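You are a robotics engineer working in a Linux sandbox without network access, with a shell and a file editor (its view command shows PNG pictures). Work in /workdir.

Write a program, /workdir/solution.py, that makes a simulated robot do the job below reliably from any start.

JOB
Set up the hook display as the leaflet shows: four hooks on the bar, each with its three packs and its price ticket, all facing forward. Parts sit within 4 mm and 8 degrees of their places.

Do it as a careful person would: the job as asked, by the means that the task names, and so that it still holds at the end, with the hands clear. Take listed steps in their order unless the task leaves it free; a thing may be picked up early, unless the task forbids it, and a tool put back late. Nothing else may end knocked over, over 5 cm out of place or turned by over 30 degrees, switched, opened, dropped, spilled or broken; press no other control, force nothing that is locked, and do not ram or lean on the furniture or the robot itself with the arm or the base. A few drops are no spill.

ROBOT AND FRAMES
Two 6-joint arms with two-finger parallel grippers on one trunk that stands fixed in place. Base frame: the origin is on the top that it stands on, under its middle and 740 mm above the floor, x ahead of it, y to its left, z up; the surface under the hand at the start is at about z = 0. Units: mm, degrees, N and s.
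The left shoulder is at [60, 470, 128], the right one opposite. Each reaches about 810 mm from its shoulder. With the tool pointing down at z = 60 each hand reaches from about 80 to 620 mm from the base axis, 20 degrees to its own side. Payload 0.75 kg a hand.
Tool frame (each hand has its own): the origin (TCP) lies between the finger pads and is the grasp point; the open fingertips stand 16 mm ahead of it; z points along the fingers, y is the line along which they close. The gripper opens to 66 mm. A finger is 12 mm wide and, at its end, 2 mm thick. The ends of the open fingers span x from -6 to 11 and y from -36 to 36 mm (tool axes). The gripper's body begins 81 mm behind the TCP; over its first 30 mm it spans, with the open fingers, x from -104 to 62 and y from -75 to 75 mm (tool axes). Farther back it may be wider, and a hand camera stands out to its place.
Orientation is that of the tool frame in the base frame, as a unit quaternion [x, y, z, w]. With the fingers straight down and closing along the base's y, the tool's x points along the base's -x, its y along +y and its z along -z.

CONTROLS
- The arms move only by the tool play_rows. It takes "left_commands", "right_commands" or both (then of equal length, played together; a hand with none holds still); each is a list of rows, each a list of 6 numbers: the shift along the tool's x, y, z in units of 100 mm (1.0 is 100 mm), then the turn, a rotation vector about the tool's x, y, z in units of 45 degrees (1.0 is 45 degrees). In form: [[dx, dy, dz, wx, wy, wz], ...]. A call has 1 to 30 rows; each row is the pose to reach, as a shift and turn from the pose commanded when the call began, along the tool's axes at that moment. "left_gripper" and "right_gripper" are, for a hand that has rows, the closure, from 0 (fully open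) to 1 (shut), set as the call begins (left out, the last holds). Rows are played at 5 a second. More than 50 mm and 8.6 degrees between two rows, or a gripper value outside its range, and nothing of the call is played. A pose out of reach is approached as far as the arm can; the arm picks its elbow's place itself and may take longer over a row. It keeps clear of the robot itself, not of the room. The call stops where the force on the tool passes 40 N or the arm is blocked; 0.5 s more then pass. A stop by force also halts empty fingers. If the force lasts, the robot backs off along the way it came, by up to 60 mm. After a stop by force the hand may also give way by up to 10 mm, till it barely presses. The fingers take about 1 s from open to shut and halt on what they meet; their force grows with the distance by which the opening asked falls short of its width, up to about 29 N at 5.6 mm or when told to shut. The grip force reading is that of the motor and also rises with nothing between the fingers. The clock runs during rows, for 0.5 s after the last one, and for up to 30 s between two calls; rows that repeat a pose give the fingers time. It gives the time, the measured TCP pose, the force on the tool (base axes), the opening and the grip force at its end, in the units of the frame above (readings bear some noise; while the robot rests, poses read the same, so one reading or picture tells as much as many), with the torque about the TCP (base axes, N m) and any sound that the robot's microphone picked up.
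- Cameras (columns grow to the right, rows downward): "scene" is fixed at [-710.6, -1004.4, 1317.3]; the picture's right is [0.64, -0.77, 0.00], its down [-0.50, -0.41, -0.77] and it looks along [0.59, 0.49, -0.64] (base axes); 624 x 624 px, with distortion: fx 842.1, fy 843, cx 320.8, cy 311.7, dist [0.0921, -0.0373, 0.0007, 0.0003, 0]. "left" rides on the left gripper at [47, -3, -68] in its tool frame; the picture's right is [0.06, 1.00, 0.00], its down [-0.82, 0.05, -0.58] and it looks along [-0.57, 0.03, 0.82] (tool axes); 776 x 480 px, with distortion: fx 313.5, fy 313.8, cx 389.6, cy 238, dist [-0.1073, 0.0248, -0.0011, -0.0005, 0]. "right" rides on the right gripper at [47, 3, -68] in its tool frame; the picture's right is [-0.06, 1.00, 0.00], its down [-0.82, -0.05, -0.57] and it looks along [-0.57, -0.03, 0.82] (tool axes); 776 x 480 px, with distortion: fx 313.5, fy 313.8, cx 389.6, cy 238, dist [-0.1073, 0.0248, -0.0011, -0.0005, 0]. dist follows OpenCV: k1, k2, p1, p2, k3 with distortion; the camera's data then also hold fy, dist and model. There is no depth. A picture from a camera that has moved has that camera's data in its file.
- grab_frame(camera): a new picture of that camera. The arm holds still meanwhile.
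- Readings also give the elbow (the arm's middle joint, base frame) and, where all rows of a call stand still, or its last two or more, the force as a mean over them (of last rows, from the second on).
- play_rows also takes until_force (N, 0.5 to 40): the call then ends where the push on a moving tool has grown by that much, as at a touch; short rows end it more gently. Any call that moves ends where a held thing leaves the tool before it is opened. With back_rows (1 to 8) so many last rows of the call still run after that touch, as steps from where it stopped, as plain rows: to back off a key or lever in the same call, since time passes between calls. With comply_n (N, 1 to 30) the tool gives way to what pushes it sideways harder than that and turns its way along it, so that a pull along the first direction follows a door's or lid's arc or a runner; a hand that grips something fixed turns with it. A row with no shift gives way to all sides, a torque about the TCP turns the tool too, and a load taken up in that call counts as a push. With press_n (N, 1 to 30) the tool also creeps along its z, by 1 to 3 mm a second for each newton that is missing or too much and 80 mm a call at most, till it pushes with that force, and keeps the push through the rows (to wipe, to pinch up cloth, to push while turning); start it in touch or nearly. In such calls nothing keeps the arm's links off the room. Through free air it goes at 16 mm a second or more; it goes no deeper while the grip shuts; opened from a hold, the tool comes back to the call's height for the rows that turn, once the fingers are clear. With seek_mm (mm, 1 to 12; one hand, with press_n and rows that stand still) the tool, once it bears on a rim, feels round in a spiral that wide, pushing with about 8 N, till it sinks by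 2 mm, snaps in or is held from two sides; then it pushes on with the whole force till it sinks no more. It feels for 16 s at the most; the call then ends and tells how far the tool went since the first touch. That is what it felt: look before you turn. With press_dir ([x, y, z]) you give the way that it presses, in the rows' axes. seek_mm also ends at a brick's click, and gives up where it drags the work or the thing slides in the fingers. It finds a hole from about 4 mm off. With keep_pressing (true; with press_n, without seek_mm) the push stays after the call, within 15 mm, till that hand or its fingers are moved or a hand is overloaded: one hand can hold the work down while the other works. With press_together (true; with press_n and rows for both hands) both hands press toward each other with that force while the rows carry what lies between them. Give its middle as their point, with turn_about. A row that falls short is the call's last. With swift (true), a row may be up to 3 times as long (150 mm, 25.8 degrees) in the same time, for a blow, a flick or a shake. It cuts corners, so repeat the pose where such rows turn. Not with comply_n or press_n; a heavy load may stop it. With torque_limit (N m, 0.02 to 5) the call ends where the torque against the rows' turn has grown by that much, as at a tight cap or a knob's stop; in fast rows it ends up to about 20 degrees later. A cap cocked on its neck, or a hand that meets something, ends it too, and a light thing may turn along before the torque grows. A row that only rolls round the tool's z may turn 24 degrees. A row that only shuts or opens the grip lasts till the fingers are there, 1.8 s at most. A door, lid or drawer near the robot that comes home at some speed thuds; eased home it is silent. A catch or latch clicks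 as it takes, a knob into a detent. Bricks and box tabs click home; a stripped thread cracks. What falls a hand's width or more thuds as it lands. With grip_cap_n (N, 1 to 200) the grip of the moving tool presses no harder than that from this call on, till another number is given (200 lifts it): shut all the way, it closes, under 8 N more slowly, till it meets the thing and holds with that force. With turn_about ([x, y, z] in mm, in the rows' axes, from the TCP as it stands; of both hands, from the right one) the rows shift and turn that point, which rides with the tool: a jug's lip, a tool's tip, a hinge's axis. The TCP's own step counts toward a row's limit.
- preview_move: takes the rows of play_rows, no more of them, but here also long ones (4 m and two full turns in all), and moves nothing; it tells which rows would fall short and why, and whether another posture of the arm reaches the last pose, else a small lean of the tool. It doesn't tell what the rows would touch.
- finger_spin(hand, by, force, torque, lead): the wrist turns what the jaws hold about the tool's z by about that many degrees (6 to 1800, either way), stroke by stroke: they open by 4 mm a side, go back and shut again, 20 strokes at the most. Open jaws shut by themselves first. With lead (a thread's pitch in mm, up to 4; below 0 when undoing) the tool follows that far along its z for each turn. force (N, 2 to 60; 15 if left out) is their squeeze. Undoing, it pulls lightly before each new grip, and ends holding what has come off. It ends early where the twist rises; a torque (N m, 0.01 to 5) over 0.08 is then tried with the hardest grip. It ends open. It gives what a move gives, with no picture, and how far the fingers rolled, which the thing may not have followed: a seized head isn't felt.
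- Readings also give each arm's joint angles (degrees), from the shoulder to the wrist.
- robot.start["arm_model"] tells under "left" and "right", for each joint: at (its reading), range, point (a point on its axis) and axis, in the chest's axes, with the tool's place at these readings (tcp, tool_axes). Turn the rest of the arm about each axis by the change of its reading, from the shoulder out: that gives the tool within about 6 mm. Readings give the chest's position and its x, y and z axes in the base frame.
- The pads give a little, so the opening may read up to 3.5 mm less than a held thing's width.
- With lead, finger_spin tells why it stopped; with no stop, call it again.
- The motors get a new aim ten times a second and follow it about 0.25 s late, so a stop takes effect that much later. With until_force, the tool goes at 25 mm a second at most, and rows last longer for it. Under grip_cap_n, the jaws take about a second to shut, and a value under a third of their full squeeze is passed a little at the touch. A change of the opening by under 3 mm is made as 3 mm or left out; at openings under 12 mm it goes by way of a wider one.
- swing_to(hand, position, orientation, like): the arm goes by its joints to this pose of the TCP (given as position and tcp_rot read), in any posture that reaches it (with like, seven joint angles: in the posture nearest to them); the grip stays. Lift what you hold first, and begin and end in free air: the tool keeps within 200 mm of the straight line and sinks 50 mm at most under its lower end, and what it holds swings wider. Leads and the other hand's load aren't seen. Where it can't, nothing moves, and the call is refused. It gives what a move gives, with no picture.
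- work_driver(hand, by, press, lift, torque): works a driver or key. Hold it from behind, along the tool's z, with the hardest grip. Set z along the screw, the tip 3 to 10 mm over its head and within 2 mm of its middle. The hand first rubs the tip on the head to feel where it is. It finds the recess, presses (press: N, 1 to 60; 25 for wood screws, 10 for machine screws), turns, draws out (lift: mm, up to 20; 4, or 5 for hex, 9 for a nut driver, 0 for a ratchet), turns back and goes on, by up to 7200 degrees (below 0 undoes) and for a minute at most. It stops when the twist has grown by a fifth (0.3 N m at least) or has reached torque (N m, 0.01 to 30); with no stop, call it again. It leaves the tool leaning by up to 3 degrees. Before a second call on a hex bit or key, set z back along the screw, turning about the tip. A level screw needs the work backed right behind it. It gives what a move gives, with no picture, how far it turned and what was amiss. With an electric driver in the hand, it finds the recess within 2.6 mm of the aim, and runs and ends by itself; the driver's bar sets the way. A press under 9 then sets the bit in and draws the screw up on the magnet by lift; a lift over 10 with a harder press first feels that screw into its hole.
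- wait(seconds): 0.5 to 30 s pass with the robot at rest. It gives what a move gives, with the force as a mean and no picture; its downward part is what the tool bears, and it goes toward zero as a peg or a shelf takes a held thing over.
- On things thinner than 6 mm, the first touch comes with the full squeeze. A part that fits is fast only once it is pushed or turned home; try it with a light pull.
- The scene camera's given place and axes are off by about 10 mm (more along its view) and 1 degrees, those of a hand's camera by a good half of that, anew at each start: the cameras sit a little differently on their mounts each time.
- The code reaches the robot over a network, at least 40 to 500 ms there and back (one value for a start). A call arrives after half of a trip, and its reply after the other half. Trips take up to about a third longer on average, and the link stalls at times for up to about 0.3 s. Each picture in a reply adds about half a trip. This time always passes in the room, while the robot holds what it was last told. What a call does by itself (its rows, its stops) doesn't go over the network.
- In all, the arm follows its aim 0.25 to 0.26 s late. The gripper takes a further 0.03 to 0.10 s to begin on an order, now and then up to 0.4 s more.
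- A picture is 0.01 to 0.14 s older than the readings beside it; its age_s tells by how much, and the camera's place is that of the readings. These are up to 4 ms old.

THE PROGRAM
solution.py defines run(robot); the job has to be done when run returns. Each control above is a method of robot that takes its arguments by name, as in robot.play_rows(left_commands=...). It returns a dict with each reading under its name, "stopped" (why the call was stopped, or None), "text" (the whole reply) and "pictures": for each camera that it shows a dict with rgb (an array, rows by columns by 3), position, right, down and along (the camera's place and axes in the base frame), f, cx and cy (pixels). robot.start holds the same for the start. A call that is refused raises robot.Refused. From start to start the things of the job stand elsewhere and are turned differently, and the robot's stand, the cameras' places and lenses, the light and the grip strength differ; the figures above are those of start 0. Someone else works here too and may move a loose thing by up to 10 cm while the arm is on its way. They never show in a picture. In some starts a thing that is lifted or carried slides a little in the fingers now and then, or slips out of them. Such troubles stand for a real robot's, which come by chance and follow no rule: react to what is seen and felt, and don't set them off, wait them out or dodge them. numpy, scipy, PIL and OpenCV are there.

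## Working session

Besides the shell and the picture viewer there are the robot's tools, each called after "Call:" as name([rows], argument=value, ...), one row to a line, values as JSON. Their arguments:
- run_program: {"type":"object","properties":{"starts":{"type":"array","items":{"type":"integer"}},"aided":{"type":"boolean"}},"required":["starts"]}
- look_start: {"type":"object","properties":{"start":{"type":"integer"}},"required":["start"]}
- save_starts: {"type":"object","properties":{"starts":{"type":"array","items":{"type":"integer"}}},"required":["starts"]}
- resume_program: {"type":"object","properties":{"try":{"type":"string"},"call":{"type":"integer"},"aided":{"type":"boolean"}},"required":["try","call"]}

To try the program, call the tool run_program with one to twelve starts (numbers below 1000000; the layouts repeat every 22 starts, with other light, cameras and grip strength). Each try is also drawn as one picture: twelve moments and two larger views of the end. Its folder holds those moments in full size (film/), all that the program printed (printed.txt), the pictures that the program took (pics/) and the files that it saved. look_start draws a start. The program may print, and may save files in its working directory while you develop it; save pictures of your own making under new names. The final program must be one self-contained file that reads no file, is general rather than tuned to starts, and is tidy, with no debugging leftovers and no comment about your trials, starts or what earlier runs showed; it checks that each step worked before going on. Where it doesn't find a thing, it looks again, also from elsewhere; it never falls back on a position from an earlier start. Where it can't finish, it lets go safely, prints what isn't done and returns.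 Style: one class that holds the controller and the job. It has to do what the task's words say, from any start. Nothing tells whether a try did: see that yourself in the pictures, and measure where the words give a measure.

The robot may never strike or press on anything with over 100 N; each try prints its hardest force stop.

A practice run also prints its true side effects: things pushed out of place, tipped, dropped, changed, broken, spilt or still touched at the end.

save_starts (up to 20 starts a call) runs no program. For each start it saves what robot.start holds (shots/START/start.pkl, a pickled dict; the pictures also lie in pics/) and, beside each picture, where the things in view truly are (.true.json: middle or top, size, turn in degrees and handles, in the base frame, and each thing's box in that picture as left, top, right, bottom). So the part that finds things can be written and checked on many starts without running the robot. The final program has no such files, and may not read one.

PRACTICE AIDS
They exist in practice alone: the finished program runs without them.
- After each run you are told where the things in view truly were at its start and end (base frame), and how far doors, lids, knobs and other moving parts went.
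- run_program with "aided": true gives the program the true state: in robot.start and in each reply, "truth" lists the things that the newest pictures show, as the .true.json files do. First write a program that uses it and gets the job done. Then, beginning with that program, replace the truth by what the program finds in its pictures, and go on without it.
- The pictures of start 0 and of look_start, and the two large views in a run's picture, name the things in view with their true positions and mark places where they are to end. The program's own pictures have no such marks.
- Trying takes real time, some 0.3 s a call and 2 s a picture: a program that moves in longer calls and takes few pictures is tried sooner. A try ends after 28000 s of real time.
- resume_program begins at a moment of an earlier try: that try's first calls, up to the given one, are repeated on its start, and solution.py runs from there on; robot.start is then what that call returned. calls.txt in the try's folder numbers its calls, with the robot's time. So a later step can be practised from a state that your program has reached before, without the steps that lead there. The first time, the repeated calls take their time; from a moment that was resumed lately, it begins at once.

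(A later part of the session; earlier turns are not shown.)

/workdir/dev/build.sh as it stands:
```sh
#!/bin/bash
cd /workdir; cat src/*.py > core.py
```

```bash
cd /workdir; cat tmp/p163.py; cat dev/passive.py; cat dev/tk.sh
```

```text
import sys; sys.path.insert(0,'/workdir/dev')
from passive import *
run='052_start163'
j,P=begin(run)
for c,t,f in P[:14]: j.look(feed(j,f,66))
for c,t,f in P[14:]:
    if c>280: break
    arm=feed(j,f); j.other(arm).read=j.other(arm).frames(j.other(arm).parked)[5]; v=locate(j,arm)
    if arm.name=='right': print(c,arm.width,v.located,v.sight,v.jump)
d=Dev.__new__(Dev); vars(d).update(vars(j)); open('tmp/p163.pkl','wb').write(d.state())
# passive replay of an unlogged run's pictures
from devjob import *
import glob,json,replay
def pics(run):
    r='/workdir/runs/'+run
    g=[(int(k[0]),float(k[1])) for k in map(str.split,open(r+'/calls.txt')) if k[3]=='grab_frame']
    fs=sorted((f for f in glob.glob(r+'/pics/*.png') if not os.path.basename(f).startswith('000')),key=lambda f:int(os.path.basename(f).split('_')[0]))
    return [(c,t,f) for (c,t),f in zip(g,fs)]
def feed(j,f,width=None):
    p=json.load(open(f[:-3]+'json')); p['rgb']=cv2.imread(f)[...,::-1]; j.robot.pic=p
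    arm=j.arms['right' in os.path.basename(f)]
    if width is None:
        v=View(p,arm.gains); v.pose=arm.mount; v.riders=[]
        def sc(w):
            tips=[Body(*x) for x in fingers(w)]; return sum(v.agreement(t,tips)[1].mean() for t in tips)
        width=max((2.6,66,16,25,29,38,43,45,47,49,52,58),key=sc)
    arm.width=width
    return arm
def begin(run):
    R=replay.Fake(); R.start=pickle.load(open(f'/workdir/shots/{run.split("start")[1]}/start.pkl','rb'))
    j=Job(R); P=pics(run); k=0
    for a in j.arms:
        while not j.find_camera(feed(j,P[k][2],66)): k+=1
        k+=1
    arm=feed(j,P[k][2],66); v=j.photograph(arm); v.pose=arm.tool@arm.mount
    j.bench=Bench(Bench.find_stand(v,arm.tool[:3,3]),j.arms,j.dice); j.bench.study(v,arm)
    print('origin',j.bench.origin,[difference(a.mount,a.stated_mount) for a in j.arms])
    return j,P[k+1:]
def fill(j,steps=4):
    B=j.bench; B.parts=[]
    for st in B.steps[:steps]:
        for s in st:
            p=Part(s.kind,s.rest()); p.leave(s); p.doubt_left=0; p.front=3; B.parts.append(p)
def locate(j,arm):
    v=j.photograph(arm); v.pose=arm.tool@arm.mount; B=j.bench; bodies=B.things()
    for o in j.arms: bodies+=o.bodies()[-2:] if o is arm else o.bodies()
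    v.sight=v.support(B.stand,bodies)[1]; p0=v.pose
    B.locate(v,arm,bodies); v.jump=difference(v.pose,p0,inverse(arm.mount)[:3,3]); v.sup=v.support(B.stand,bodies)
    return v
#!/bin/bash
cd /workdir; python dev/tk.py 0 2 > tmp/tk$1.a & python dev/tk.py 1 2 > tmp/tk$1.b; wait; sort tmp/tk$1.[ab] > tmp/tk$1.txt
python - <<F
import numpy as np; np.set_printoptions(precision=2,suppress=True)
L=[l.split() for l in open('tmp/tk$1.txt')]; A=np.array([l[5:] for l in L],float)
print(len(L),'taps',np.bincount([int(l[3]) for l in L])); print('mean',A.mean(0)); print('std ',A.std(0)); print('unlocated',sum('0' in l[4] for l in L),'unseen',sum('?' in l[4] for l in L))
for l,a in zip(L,A):
    if max(abs(a[[0,3]]))>1.5 or max(abs(a[[1,4]]))>2.3 or '?' in l[4]: print(*l)
F
```

```bash
cd /workdir; dev/build.sh; cp core.py solution.py; cp -r src src_v11; cp solution.py old/solution_v11.py; python -m pyflakes solution.py 2>/dev/null; python -c "import solution" && echo ok
```

```text
ok
```

Call:
run_program(starts=[166,167,168,169,170,171,172,173,174,175,176,177])

```text
start 166: the program ran to its end; ended at 1377 s after 764 calls; force stops 0; side effects: none; picture: runs/055_start166/film.png
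truly, at the start (base frame, mm): display hook middle [314.0, 616.0, 23.0], turned 150.0 degrees; green price ticket middle [412.0, -328.0, 27.0], turned -90.0 degrees; scourer pack middle [361.0, -173.0, 52.0], turned -41.0 degrees; scourer pack middle [340.0, 61.0, 52.0], turned 127.0 degrees; scourer pack middle [183.0, -72.0, 52.0], turned -70.0 degrees; display hook middle [621.0, 313.0, 23.0], turned 89.0 degrees; blue price ticket middle [412.0, -232.0, 27.0], turned -90.0 degrees; rim block pack middle [171.0, 163.0, 62.0], turned -101.0 degrees; rim block pack middle [142.0, -238.0, 62.0], turned -50.0 degrees; rim block pack middle [153.0, 572.0, 62.0], turned -115.0 degrees; display hook middle [189.0, 333.0, 23.0], turned -163.0 degrees; red price ticket middle [468.0, -328.0, 27.0], turned -90.0 degrees; lint sheet pack middle [404.0, -394.0, 67.0], turned 32.0 degrees; lint sheet pack middle [432.0, 496.0, 67.0], turned -157.0 degrees; lint sheet pack middle [425.0, 646.0, 67.0], turned -142.0 degrees; display hook middle [571.0, 87.0, 23.0], turned -74.0 degrees
truly, at the end (base frame, mm): display hook middle [384.0, 220.0, 196.0], turned -90.0 degrees; green price ticket middle [433.0, 219.0, 232.0], turned -89.0 degrees; scourer pack middle [355.0, 220.0, 147.0], turned -90.0 degrees; scourer pack middle [411.0, 220.0, 147.0], turned -90.0 degrees; scourer pack middle [384.0, 220.0, 147.0], turned -90.0 degrees; display hook middle [384.0, 39.0, 196.0], turned -90.0 degrees; blue price ticket middle [433.0, 131.0, 232.0], turned -89.0 degrees; rim block pack middle [409.0, 131.0, 137.0], turned -90.0 degrees; rim block pack middle [354.0, 131.0, 137.0], turned -90.0 degrees; rim block pack middle [382.0, 131.0, 137.0], turned -90.0 degrees; display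 hook middle [384.0, 131.0, 196.0], turned -90.0 degrees; red price ticket middle [433.0, 39.0, 232.0], turned -91.0 degrees; lint sheet pack middle [354.0, 39.0, 132.0], turned -90.0 degrees; lint sheet pack middle [383.0, 39.0, 132.0], turned -90.0 degrees; lint sheet pack middle [410.0, 39.0, 132.0], turned -90.0 degrees; display hook middle [384.0, -50.0, 196.0], turned -90.0 degrees
Setback: a blue pack slid in the right hand.
Setback: a blue pack slipped out of the right hand.
The display is set up.

start 167: the program ran to its end; ended at 1316 s after 731 calls; force stops 0; side effects: none; picture: runs/055_start167/film.png
truly, at the start (base frame, mm): display hook middle [378.0, 469.0, 23.0], turned 158.0 degrees; green price ticket middle [412.0, -428.0, 27.0], turned -90.0 degrees; scourer pack middle [332.0, -333.0, 52.0], turned -137.0 degrees; scourer pack middle [510.0, 306.0, 52.0], turned -104.0 degrees; scourer pack middle [354.0, -72.0, 52.0], turned -129.0 degrees; display hook middle [61.0, 325.0, 23.0], turned -98.0 degrees; blue price ticket middle [412.0, -332.0, 27.0], turned -90.0 degrees; rim block pack middle [405.0, 106.0, 62.0], turned -82.0 degrees; rim block pack middle [301.0, 48.0, 62.0], turned 16.0 degrees; rim block pack middle [267.0, 343.0, 62.0], turned 54.0 degrees; display hook middle [260.0, 484.0, 23.0], turned -101.0 degrees; red price ticket middle [468.0, -428.0, 27.0], turned -90.0 degrees; lint sheet pack middle [220.0, -333.0, 67.0], turned -169.0 degrees; lint sheet pack middle [237.0, 111.0, 67.0], turned -164.0 degrees; lint sheet pack middle [461.0, 557.0, 67.0], turned -42.0 degrees; display hook middle [582.0, 331.0, 23.0], turned 18.0 degrees
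truly, at the end (base frame, mm): display hook middle [384.0, 31.0, 196.0], turned -90.0 degrees; green price ticket middle [434.0, 120.0, 232.0], turned -89.0 degrees; scourer pack middle [355.0, 120.0, 147.0], turned -90.0 degrees; scourer pack middle [382.0, 120.0, 147.0], turned -90.0 degrees; scourer pack middle [409.0, 120.0, 147.0], turned -90.0 degrees; display hook middle [384.0, -60.0, 196.0], turned -90.0 degrees; blue price ticket middle [433.0, 31.0, 232.0], turned -89.0 degrees; rim block pack middle [382.0, 31.0, 137.0], turned -90.0 degrees; rim block pack middle [355.0, 31.0, 137.0], turned -90.0 degrees; rim block pack middle [409.0, 31.0, 137.0], turned -90.0 degrees; display hook middle [384.0, 120.0, 196.0], turned -90.0 degrees; red price ticket middle [433.0, -59.0, 232.0], turned -90.0 degrees; lint sheet pack middle [410.0, -60.0, 132.0], turned -90.0 degrees; lint sheet pack middle [355.0, -60.0, 132.0], turned -90.0 degrees; lint sheet pack middle [382.0, -60.0, 132.0], turned -90.0 degrees; display hook middle [384.0, -150.0, 196.0], turned -90.0 degrees
Setback: a red pack slipped out of the left hand.
Setback: a green pack slipped out of the right hand.
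The display is set up.

start 168: the program ran to its end; ended at 1727 s after 854 calls; force stops 0; side effects: none; picture: runs/055_start168/film.png
truly, at the start (base frame, mm): display hook middle [438.0, 346.0, 50.0], turned 89.0 degrees; green price ticket middle [362.0, -478.0, 27.0], turned -90.0 degrees; scourer pack middle [268.0, -496.0, 52.0], turned 1.0 degrees; scourer pack middle [306.0, -18.0, 52.0], turned 142.0 degrees; scourer pack middle [212.0, -278.0, 52.0], turned -70.0 degrees; display hook middle [592.0, 259.0, 23.0], turned 1.0 degrees; blue price ticket middle [362.0, -382.0, 27.0], turned -90.0 degrees; rim block pack middle [231.0, 279.0, 62.0], turned 143.0 degrees; rim block pack middle [200.0, -545.0, 62.0], turned 53.0 degrees; rim block pack middle [76.0, 69.0, 62.0], turned -143.0 degrees; display hook middle [252.0, 441.0, 23.0], turned -150.0 degrees; red price ticket middle [418.0, -478.0, 27.0], turned -90.0 degrees; lint sheet pack middle [217.0, -155.0, 67.0], turned -20.0 degrees; lint sheet pack middle [174.0, 35.0, 67.0], turned 111.0 degrees; lint sheet pack middle [592.0, 384.0, 67.0], turned -85.0 degrees; display hook middle [353.0, 327.0, 23.0], turned 168.0 degrees
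truly, at the end (base frame, mm): display hook middle [334.0, 70.0, 196.0], turned -90.0 degrees; green price ticket middle [383.0, 70.0, 232.0], turned -89.0 degrees; scourer pack middle [332.0, 70.0, 147.0], turned -90.0 degrees; scourer pack middle [360.0, 70.0, 147.0], turned -90.0 degrees; scourer pack middle [304.0, 70.0, 147.0], turned -90.0 degrees; display hook middle [334.0, -200.0, 196.0], turned -90.0 degrees; blue price ticket middle [383.0, -19.0, 232.0], turned -91.0 degrees; rim block pack middle [361.0, -19.0, 137.0], turned -90.0 degrees; rim block pack middle [332.0, -19.0, 137.0], turned -90.0 degrees; rim block pack middle [306.0, -19.0, 137.0], turned -90.0 degrees; display hook middle [334.0, -109.0, 196.0], turned -90.0 degrees; red price ticket middle [383.0, -109.0, 232.0], turned -91.0 degrees; lint sheet pack middle [331.0, -109.0, 132.0], turned -90.0 degrees; lint sheet pack middle [360.0, -109.0, 132.0], turned -90.0 degrees; lint sheet pack middle [304.0, -110.0, 132.0], turned -90.0 degrees; display hook middle [334.0, -19.0, 196.0], turned -90.0 degrees
Setback: a green pack slipped out of the left hand.
Setback: a hook slipped out of the left hand.
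Setback: a green ticket slipped out of the left hand.
The display is set up.

start 169: the program ran to its end; ended at 1853 s after 861 calls; force stops 0; side effects: none; picture: runs/055_start169/film.png
truly, at the start (base frame, mm): display hook middle [174.0, 375.0, 23.0], turned -83.0 degrees; green price ticket middle [412.0, -428.0, 27.0], turned -90.0 degrees; scourer pack middle [-32.0, -340.0, 52.0], turned 1.0 degrees; scourer pack middle [142.0, 70.0, 52.0], turned 99.0 degrees; scourer pack middle [375.0, -21.0, 52.0], turned -70.0 degrees; display hook middle [494.0, 321.0, 23.0], turned 76.0 degrees; blue price ticket middle [412.0, -332.0, 27.0], turned -90.0 degrees; rim block pack middle [386.0, 82.0, 62.0], turned 50.0 degrees; rim block pack middle [248.0, -36.0, 62.0], turned 172.0 degrees; rim block pack middle [340.0, 384.0, 62.0], turned -102.0 degrees; display hook middle [420.0, 501.0, 23.0], turned 156.0 degrees; red price ticket middle [468.0, -428.0, 27.0], turned -90.0 degrees; lint sheet pack middle [232.0, -274.0, 67.0], turned 172.0 degrees; lint sheet pack middle [79.0, 311.0, 67.0], turned 99.0 degrees; lint sheet pack middle [522.0, 190.0, 67.0], turned -161.0 degrees; display hook middle [261.0, 61.0, 23.0], turned -1.0 degrees
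truly, at the end (base frame, mm): display hook middle [384.0, 120.0, 196.0], turned -90.0 degrees; green price ticket middle [434.0, 119.0, 232.0], turned -89.0 degrees; scourer pack middle [355.0, 120.0, 147.0], turned -90.0 degrees; scourer pack middle [409.0, 120.0, 147.0], turned -90.0 degrees; scourer pack middle [382.0, 120.0, 147.0], turned -90.0 degrees; display hook middle [384.0, -60.0, 196.0], turned -90.0 degrees; blue price ticket middle [433.0, 29.0, 232.0], turned -90.0 degrees; rim block pack middle [411.0, 29.0, 137.0], turned -90.0 degrees; rim block pack middle [354.0, 29.0, 137.0], turned -90.0 degrees; rim block pack middle [381.0, 29.0, 137.0], turned -90.0 degrees; display hook middle [384.0, 29.0, 196.0], turned -90.0 degrees; red price ticket middle [433.0, -59.0, 232.0], turned -91.0 degrees; lint sheet pack middle [382.0, -60.0, 132.0], turned -90.0 degrees; lint sheet pack middle [353.0, -60.0, 132.0], turned -90.0 degrees; lint sheet pack middle [410.0, -60.0, 132.0], turned -90.0 degrees; display hook middle [384.0, -150.0, 196.0], turned -90.0 degrees
Setback: the hand no longer fits at a yellow pack.
Warning: the right forearm leant on something, up to 4 N.
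Setback: the fingers missed a yellow pack.
Warning: the right forearm leant on something, up to 5 N.
Warning: the right forearm leant on something, up to 5 N.
Setback: the fingers missed a yellow pack.
Warning: the right forearm leant on something, up to 5 N.
Warning: the right forearm leant on something, up to 5 N.
Setback: the fingers missed a yellow pack.
Setback: the fingers missed a yellow pack.
Setback: the fingers missed a yellow pack.
The display is set up.

start 170: the program ran to its end; ended at 3295 s after 1379 calls; force stops 0; side effects: none; picture: runs/055_start170/film.png
truly, at the start (base frame, mm): display hook middle [512.0, 446.0, 23.0], turned 62.0 degrees; green price ticket middle [412.0, -528.0, 27.0], turned -90.0 degrees; scourer pack middle [224.0, -406.0, 13.0], turned 70.0 degrees; scourer pack middle [213.0, -45.0, 52.0], turned -160.0 degrees; scourer pack middle [248.0, -290.0, 52.0], turned -84.0 degrees; display hook middle [560.0, -48.0, 23.0], turned -135.0 degrees; blue price ticket middle [412.0, -432.0, 27.0], turned -90.0 degrees; rim block pack middle [524.0, 263.0, 62.0], turned 20.0 degrees; rim block pack middle [354.0, -164.0, 62.0], turned 2.0 degrees; rim block pack middle [350.0, 214.0, 62.0], turned 25.0 degrees; display hook middle [232.0, 415.0, 23.0], turned -143.0 degrees; red price ticket middle [468.0, -528.0, 27.0], turned -90.0 degrees; lint sheet pack middle [279.0, -609.0, 67.0], turned 31.0 degrees; lint sheet pack middle [370.0, 143.0, 67.0], turned 42.0 degrees; lint sheet pack middle [140.0, 281.0, 67.0], turned 151.0 degrees; display hook middle [355.0, -67.0, 23.0], turned -121.0 degrees
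truly, at the end (base frame, mm): display hook middle [384.0, -70.0, 196.0], turned -90.0 degrees; green price ticket middle [433.0, 21.0, 232.0], turned -90.0 degrees; scourer pack middle [355.0, 21.0, 147.0], turned -90.0 degrees; scourer pack middle [410.0, 21.0, 147.0], turned -90.0 degrees; scourer pack middle [381.0, 20.0, 147.0], turned -90.0 degrees; display hook middle [384.0, -249.0, 196.0], turned -90.0 degrees; blue price ticket middle [433.0, -70.0, 232.0], turned -91.0 degrees; rim block pack middle [354.0, -70.0, 137.0], turned -90.0 degrees; rim block pack middle [409.0, -70.0, 137.0], turned -90.0 degrees; rim block pack middle [382.0, -70.0, 137.0], turned -90.0 degrees; display hook middle [384.0, 21.0, 196.0], turned -90.0 degrees; red price ticket middle [433.0, -160.0, 232.0], turned -90.0 degrees; lint sheet pack middle [410.0, -159.0, 132.0], turned -90.0 degrees; lint sheet pack middle [381.0, -159.0, 132.0], turned -90.0 degrees; lint sheet pack middle [354.0, -160.0, 132.0], turned -91.0 degrees; display hook middle [384.0, -159.0, 196.0], turned -90.0 degrees
Setback: a hook slipped out of the left hand.
Setback: a hook slipped out of the right hand.
Setback: a hook does not show clearly.
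Setback: a hook does not show clearly.
Setback: a hook does not show clearly.
Setback: a hook is not where it was.
Setback: a hook does not show clearly.
Setback: a hook does not show clearly.
Setback: a hook is not where it was.
Setback: a hook does not show clearly.
Setback: a hook is not where it was.
Setback: a blue pack slipped out of the right hand.
The display is set up.

start 171: the program ran to its end; ended at 2729 s after 1472 calls; force stops 0; side effects: none; picture: runs/055_start171/film.png
truly, at the start (base frame, mm): display hook middle [636.0, 322.0, 23.0], turned 180.0 degrees; green price ticket middle [412.0, -528.0, 27.0], turned -90.0 degrees; scourer pack middle [501.0, -151.0, 52.0], turned -120.0 degrees; scourer pack middle [615.0, 88.0, 52.0], turned -43.0 degrees; scourer pack middle [331.0, -512.0, 52.0], turned -89.0 degrees; display hook middle [131.0, 290.0, 23.0], turned -50.0 degrees; blue price ticket middle [412.0, -432.0, 27.0], turned -90.0 degrees; rim block pack middle [454.0, 335.0, 62.0], turned 51.0 degrees; rim block pack middle [362.0, 7.0, 62.0], turned 100.0 degrees; rim block pack middle [358.0, 333.0, 62.0], turned -12.0 degrees; display hook middle [284.0, 404.0, 23.0], turned -89.0 degrees; red price ticket middle [468.0, -528.0, 27.0], turned -90.0 degrees; lint sheet pack middle [319.0, -173.0, 67.0], turned -116.0 degrees; lint sheet pack middle [294.0, -38.0, 67.0], turned -154.0 degrees; lint sheet pack middle [237.0, 297.0, 67.0], turned 61.0 degrees; display hook middle [544.0, 242.0, 23.0], turned 32.0 degrees
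truly, at the end (base frame, mm): display hook middle [384.0, -70.0, 196.0], turned -90.0 degrees; green price ticket middle [445.0, 37.0, 207.0], turned -87.0 degrees; scourer pack middle [412.0, 19.0, 147.0], turned -90.0 degrees; scourer pack middle [355.0, 19.0, 147.0], turned -90.0 degrees; scourer pack middle [383.0, 19.0, 147.0], turned -90.0 degrees; display hook middle [384.0, 19.0, 196.0], turned -90.0 degrees; blue price ticket middle [434.0, -70.0, 232.0], turned -90.0 degrees; rim block pack middle [353.0, -70.0, 137.0], turned -90.0 degrees; rim block pack middle [409.0, -70.0, 137.0], turned -90.0 degrees; rim block pack middle [382.0, -70.0, 137.0], turned -90.0 degrees; display hook middle [384.0, -160.0, 196.0], turned -90.0 degrees; red price ticket middle [433.0, -160.0, 232.0], turned -91.0 degrees; lint sheet pack middle [410.0, -160.0, 132.0], turned -90.0 degrees; lint sheet pack middle [355.0, -160.0, 132.0], turned -90.0 degrees; lint sheet pack middle [382.0, -160.0, 132.0], turned -90.0 degrees; display hook middle [384.0, -250.0, 196.0], turned -90.0 degrees
Setback: a red pack slipped out of the right hand.
Setback: a hook slipped out of the left hand.
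Setback: a blue pack slipped out of the left hand.
Setback: a blue pack slipped out of the left hand.
Setback: a green ticket slipped out of the right hand.
Not done: green ticket.

start 172: the program ran to its end; ended at 1627 s after 837 calls; force stops 0; side effects: none; picture: runs/055_start172/film.png
truly, at the start (base frame, mm): display hook middle [415.0, 420.0, 23.0], turned 162.0 degrees; green price ticket middle [412.0, -528.0, 27.0], turned -90.0 degrees; scourer pack middle [169.0, -63.0, 52.0], turned -26.0 degrees; scourer pack middle [343.0, -78.0, 52.0], turned -177.0 degrees; scourer pack middle [89.0, -199.0, 52.0], turned 38.0 degrees; display hook middle [259.0, 433.0, 23.0], turned -134.0 degrees; blue price ticket middle [412.0, -432.0, 27.0], turned -90.0 degrees; rim block pack middle [515.0, -96.0, 62.0], turned 104.0 degrees; rim block pack middle [340.0, -171.0, 62.0], turned -70.0 degrees; rim block pack middle [266.0, 237.0, 62.0], turned 58.0 degrees; display hook middle [292.0, -58.0, 13.0], turned 159.0 degrees; red price ticket middle [468.0, -528.0, 27.0], turned -90.0 degrees; lint sheet pack middle [321.0, -518.0, 67.0], turned -14.0 degrees; lint sheet pack middle [655.0, 261.0, 67.0], turned -39.0 degrees; lint sheet pack middle [164.0, 217.0, 67.0], turned -137.0 degrees; display hook middle [618.0, -84.0, 23.0], turned 22.0 degrees
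truly, at the end (base frame, mm): display hook middle [384.0, 19.0, 196.0], turned -90.0 degrees; green price ticket middle [433.0, 19.0, 232.0], turned -89.0 degrees; scourer pack middle [381.0, 19.0, 147.0], turned -90.0 degrees; scourer pack middle [353.0, 19.0, 147.0], turned -90.0 degrees; scourer pack middle [410.0, 19.0, 147.0], turned -90.0 degrees; display hook middle [384.0, -249.0, 196.0], turned -90.0 degrees; blue price ticket middle [433.0, -70.0, 232.0], turned -91.0 degrees; rim block pack middle [380.0, -70.0, 137.0], turned -90.0 degrees; rim block pack middle [410.0, -70.0, 137.0], turned -90.0 degrees; rim block pack middle [353.0, -70.0, 137.0], turned -90.0 degrees; display hook middle [384.0, -70.0, 196.0], turned -90.0 degrees; red price ticket middle [433.0, -162.0, 232.0], turned -91.0 degrees; lint sheet pack middle [409.0, -162.0, 132.0], turned -90.0 degrees; lint sheet pack middle [382.0, -162.0, 132.0], turned -90.0 degrees; lint sheet pack middle [355.0, -161.0, 132.0], turned -90.0 degrees; display hook middle [384.0, -162.0, 196.0], turned -90.0 degrees
Setback: a hook is not where it was.
The display is set up.

start 173: the program ran to its end; ended at 1480 s after 677 calls; force stops 0; side effects: none; picture: runs/055_start173/film.png
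truly, at the start (base frame, mm): display hook middle [453.0, 449.0, 23.0], turned 175.0 degrees; green price ticket middle [412.0, -378.0, 27.0], turned -90.0 degrees; scourer pack middle [293.0, -281.0, 52.0], turned 155.0 degrees; scourer pack middle [306.0, 169.0, 52.0], turned -47.0 degrees; scourer pack middle [273.0, 39.0, 52.0], turned 53.0 degrees; display hook middle [212.0, 452.0, 23.0], turned 168.0 degrees; blue price ticket middle [412.0, -282.0, 27.0], turned -90.0 degrees; rim block pack middle [646.0, 260.0, 62.0], turned 128.0 degrees; rim block pack middle [178.0, -192.0, 62.0], turned 111.0 degrees; rim block pack middle [411.0, 341.0, 62.0], turned 38.0 degrees; display hook middle [422.0, 222.0, 56.0], turned 79.0 degrees; red price ticket middle [468.0, -378.0, 27.0], turned -90.0 degrees; lint sheet pack middle [347.0, -17.0, 67.0], turned 180.0 degrees; lint sheet pack middle [236.0, 279.0, 67.0], turned -179.0 degrees; lint sheet pack middle [553.0, 447.0, 67.0], turned 168.0 degrees; display hook middle [340.0, 421.0, 23.0], turned -71.0 degrees
truly, at the end (base frame, mm): display hook middle [384.0, -100.0, 196.0], turned -90.0 degrees; green price ticket middle [433.0, 170.0, 232.0], turned -90.0 degrees; scourer pack middle [352.0, 171.0, 147.0], turned -90.0 degrees; scourer pack middle [411.0, 171.0, 147.0], turned -90.0 degrees; scourer pack middle [383.0, 171.0, 147.0], turned -90.0 degrees; display hook middle [384.0, 81.0, 196.0], turned -90.0 degrees; blue price ticket middle [433.0, 80.0, 232.0], turned -90.0 degrees; rim block pack middle [354.0, 81.0, 137.0], turned -90.0 degrees; rim block pack middle [381.0, 80.0, 137.0], turned -90.0 degrees; rim block pack middle [410.0, 81.0, 137.0], turned -90.0 degrees; display hook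 middle [422.0, 222.0, 56.0], turned 79.0 degrees; red price ticket middle [468.0, -378.0, 27.0], turned -90.0 degrees; lint sheet pack middle [182.0, -20.0, 67.0], turned -46.0 degrees; lint sheet pack middle [236.0, 279.0, 67.0], turned -179.0 degrees; lint sheet pack middle [553.0, 447.0, 67.0], turned 168.0 degrees; display hook middle [384.0, 171.0, 196.0], turned -90.0 degrees
Not done: hook 3, red pack 1, red pack 2, red pack 3, red ticket.

start 174: the program ran to its end; ended at 1515 s after 794 calls; force stops 0; side effects: none; picture: runs/055_start174/film.png
truly, at the start (base frame, mm): display hook middle [253.0, 240.0, 23.0], turned -40.0 degrees; green price ticket middle [412.0, -478.0, 27.0], turned -90.0 degrees; scourer pack middle [150.0, -218.0, 52.0], turned 96.0 degrees; scourer pack middle [57.0, 279.0, 52.0], turned -59.0 degrees; scourer pack middle [329.0, -394.0, 52.0], turned -69.0 degrees; display hook middle [235.0, 412.0, 23.0], turned -85.0 degrees; blue price ticket middle [412.0, -382.0, 27.0], turned -90.0 degrees; rim block pack middle [250.0, 14.0, 62.0], turned 176.0 degrees; rim block pack middle [264.0, -310.0, 62.0], turned 77.0 degrees; rim block pack middle [454.0, 400.0, 62.0], turned 175.0 degrees; display hook middle [413.0, 269.0, 23.0], turned 58.0 degrees; red price ticket middle [468.0, -478.0, 27.0], turned -90.0 degrees; lint sheet pack middle [379.0, -595.0, 67.0], turned 176.0 degrees; lint sheet pack middle [141.0, 79.0, 67.0], turned -130.0 degrees; lint sheet pack middle [573.0, 471.0, 67.0], turned 31.0 degrees; display hook middle [638.0, 227.0, 23.0], turned 89.0 degrees
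truly, at the end (base frame, mm): display hook middle [384.0, -19.0, 196.0], turned -90.0 degrees; green price ticket middle [433.0, 69.0, 232.0], turned -90.0 degrees; scourer pack middle [381.0, 69.0, 147.0], turned -90.0 degrees; scourer pack middle [410.0, 69.0, 147.0], turned -90.0 degrees; scourer pack middle [355.0, 69.0, 147.0], turned -90.0 degrees; display hook middle [384.0, 69.0, 196.0], turned -90.0 degrees; blue price ticket middle [433.0, -19.0, 232.0], turned -90.0 degrees; rim block pack middle [382.0, -19.0, 137.0], turned -90.0 degrees; rim block pack middle [355.0, -19.0, 137.0], turned -90.0 degrees; rim block pack middle [409.0, -19.0, 137.0], turned -90.0 degrees; display hook middle [384.0, -111.0, 196.0], turned -90.0 degrees; red price ticket middle [433.0, -111.0, 232.0], turned -91.0 degrees; lint sheet pack middle [410.0, -111.0, 132.0], turned -90.0 degrees; lint sheet pack middle [384.0, -111.0, 132.0], turned -90.0 degrees; lint sheet pack middle [355.0, -111.0, 132.0], turned -90.0 degrees; display hook middle [384.0, -200.0, 196.0], turned -90.0 degrees
Setback: a hook slipped out of the left hand.
Setback: a blue pack slipped out of the right hand.
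The display is set up.

start 175: the program ran to its end; ended at 1462 s after 756 calls; force stops 0; side effects: none; picture: runs/055_start175/film.png
truly, at the start (base frame, mm): display hook middle [320.0, 531.0, 23.0], turned 109.0 degrees; green price ticket middle [412.0, -328.0, 27.0], turned -90.0 degrees; scourer pack middle [188.0, -50.0, 52.0], turned 103.0 degrees; scourer pack middle [377.0, 78.0, 52.0], turned -172.0 degrees; scourer pack middle [240.0, -391.0, 52.0], turned -152.0 degrees; display hook middle [647.0, 513.0, 23.0], turned 24.0 degrees; blue price ticket middle [412.0, -232.0, 27.0], turned -90.0 degrees; rim block pack middle [207.0, 32.0, 62.0], turned 44.0 degrees; rim block pack middle [290.0, -197.0, 62.0], turned 157.0 degrees; rim block pack middle [442.0, 532.0, 62.0], turned 150.0 degrees; display hook middle [357.0, 410.0, 23.0], turned -71.0 degrees; red price ticket middle [468.0, -328.0, 27.0], turned -90.0 degrees; lint sheet pack middle [341.0, -291.0, 67.0], turned 27.0 degrees; lint sheet pack middle [570.0, 200.0, 67.0], turned 136.0 degrees; lint sheet pack middle [203.0, 122.0, 67.0], turned -56.0 degrees; display hook middle [317.0, 652.0, 23.0], turned 145.0 degrees
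truly, at the end (base frame, mm): display hook middle [384.0, -50.0, 196.0], turned -90.0 degrees; green price ticket middle [433.0, 220.0, 232.0], turned -90.0 degrees; scourer pack middle [381.0, 220.0, 147.0], turned -90.0 degrees; scourer pack middle [408.0, 220.0, 147.0], turned -90.0 degrees; scourer pack middle [354.0, 220.0, 147.0], turned -90.0 degrees; display hook middle [384.0, 220.0, 196.0], turned -90.0 degrees; blue price ticket middle [433.0, 130.0, 232.0], turned -90.0 degrees; rim block pack middle [383.0, 130.0, 137.0], turned -90.0 degrees; rim block pack middle [353.0, 130.0, 137.0], turned -90.0 degrees; rim block pack middle [410.0, 130.0, 137.0], turned -90.0 degrees; display hook middle [384.0, 40.0, 196.0], turned -90.0 degrees; red price ticket middle [433.0, 40.0, 232.0], turned -90.0 degrees; lint sheet pack middle [383.0, 40.0, 132.0], turned -90.0 degrees; lint sheet pack middle [355.0, 40.0, 132.0], turned -90.0 degrees; lint sheet pack middle [410.0, 40.0, 132.0], turned -90.0 degrees; display hook middle [384.0, 130.0, 196.0], turned -90.0 degrees
Setback: a hook slipped out of the left hand.
The display is set up.

start 176: the program ran to its end; ended at 1442 s after 806 calls; force stops 0; side effects: none; picture: runs/055_start176/film.png
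truly, at the start (base frame, mm): display hook middle [603.0, 237.0, 23.0], turned -104.0 degrees; green price ticket middle [412.0, -428.0, 27.0], turned -90.0 degrees; scourer pack middle [70.0, -324.0, 52.0], turned -51.0 degrees; scourer pack middle [161.0, -34.0, 52.0], turned -92.0 degrees; scourer pack middle [202.0, -127.0, 52.0], turned 69.0 degrees; display hook middle [269.0, 310.0, 23.0], turned 23.0 degrees; blue price ticket middle [412.0, -332.0, 27.0], turned -90.0 degrees; rim block pack middle [361.0, 434.0, 62.0], turned 140.0 degrees; rim block pack middle [339.0, 0.0, 62.0], turned 133.0 degrees; rim block pack middle [258.0, 432.0, 62.0], turned 94.0 degrees; display hook middle [77.0, 172.0, 23.0], turned -74.0 degrees; red price ticket middle [468.0, -428.0, 27.0], turned -90.0 degrees; lint sheet pack middle [248.0, -274.0, 67.0], turned -112.0 degrees; lint sheet pack middle [153.0, 322.0, 67.0], turned -76.0 degrees; lint sheet pack middle [425.0, 407.0, 67.0], turned 55.0 degrees; display hook middle [302.0, 99.0, 23.0], turned 38.0 degrees
truly, at the end (base frame, mm): display hook middle [384.0, 120.0, 196.0], turned -90.0 degrees; green price ticket middle [433.0, 120.0, 232.0], turned -90.0 degrees; scourer pack middle [382.0, 120.0, 147.0], turned -90.0 degrees; scourer pack middle [410.0, 120.0, 147.0], turned -90.0 degrees; scourer pack middle [354.0, 120.0, 147.0], turned -90.0 degrees; display hook middle [384.0, 29.0, 196.0], turned -90.0 degrees; blue price ticket middle [433.0, 29.0, 232.0], turned -89.0 degrees; rim block pack middle [382.0, 29.0, 137.0], turned -90.0 degrees; rim block pack middle [354.0, 29.0, 137.0], turned -90.0 degrees; rim block pack middle [410.0, 29.0, 137.0], turned -90.0 degrees; display hook middle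 [384.0, -60.0, 196.0], turned -90.0 degrees; red price ticket middle [434.0, -59.0, 232.0], turned -90.0 degrees; lint sheet pack middle [410.0, -60.0, 132.0], turned -90.0 degrees; lint sheet pack middle [381.0, -60.0, 132.0], turned -90.0 degrees; lint sheet pack middle [354.0, -59.0, 132.0], turned -90.0 degrees; display hook middle [384.0, -150.0, 196.0], turned -90.0 degrees
Setback: a blue pack slid in the left hand.
Setback: a hook slipped out of the left hand.
Setback: a hook slipped out of the left hand.
Setback: a hook slipped out of the left hand.
The display is set up.

start 177: the program ran to its end; ended at 1373 s after 731 calls; force stops 0; side effects: none; picture: runs/055_start177/film.png
truly, at the start (base frame, mm): display hook middle [320.0, 439.0, 23.0], turned -81.0 degrees; green price ticket middle [362.0, -378.0, 27.0], turned -90.0 degrees; scourer pack middle [320.0, -93.0, 52.0], turned 78.0 degrees; scourer pack middle [618.0, 314.0, 52.0], turned -78.0 degrees; scourer pack middle [185.0, -135.0, 52.0], turned 164.0 degrees; display hook middle [593.0, 441.0, 23.0], turned 37.0 degrees; blue price ticket middle [362.0, -282.0, 27.0], turned -90.0 degrees; rim block pack middle [291.0, 80.0, 62.0], turned 120.0 degrees; rim block pack middle [336.0, -13.0, 62.0], turned 71.0 degrees; rim block pack middle [279.0, 352.0, 62.0], turned 118.0 degrees; display hook middle [67.0, 287.0, 23.0], turned -172.0 degrees; red price ticket middle [418.0, -378.0, 27.0], turned -90.0 degrees; lint sheet pack middle [179.0, -361.0, 67.0], turned 74.0 degrees; lint sheet pack middle [238.0, -63.0, 67.0], turned -138.0 degrees; lint sheet pack middle [195.0, 570.0, 67.0], turned -150.0 degrees; display hook middle [553.0, 214.0, 23.0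], turned 82.0 degrees
truly, at the end (base frame, mm): display hook middle [334.0, 169.0, 196.0], turned -90.0 degrees; green price ticket middle [383.0, 169.0, 232.0], turned -89.0 degrees; scourer pack middle [332.0, 169.0, 147.0], turned -90.0 degrees; scourer pack middle [360.0, 169.0, 147.0], turned -90.0 degrees; scourer pack middle [302.0, 169.0, 147.0], turned -90.0 degrees; display hook middle [334.0, -11.0, 196.0], turned -90.0 degrees; blue price ticket middle [383.0, 80.0, 232.0], turned -89.0 degrees; rim block pack middle [359.0, 80.0, 137.0], turned -90.0 degrees; rim block pack middle [332.0, 80.0, 137.0], turned -90.0 degrees; rim block pack middle [304.0, 80.0, 137.0], turned -90.0 degrees; display hook middle [334.0, 80.0, 196.0], turned -90.0 degrees; red price ticket middle [383.0, -11.0, 232.0], turned -91.0 degrees; lint sheet pack middle [332.0, -11.0, 132.0], turned -90.0 degrees; lint sheet pack middle [360.0, -11.0, 132.0], turned -90.0 degrees; lint sheet pack middle [304.0, -11.0, 132.0], turned -90.0 degrees; display hook middle [334.0, -101.0, 196.0], turned -90.0 degrees
Setback: the hand no longer fits at a green ticket.
Setback: the green ticket cannot be put down as it is held.
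The display is set up.
```

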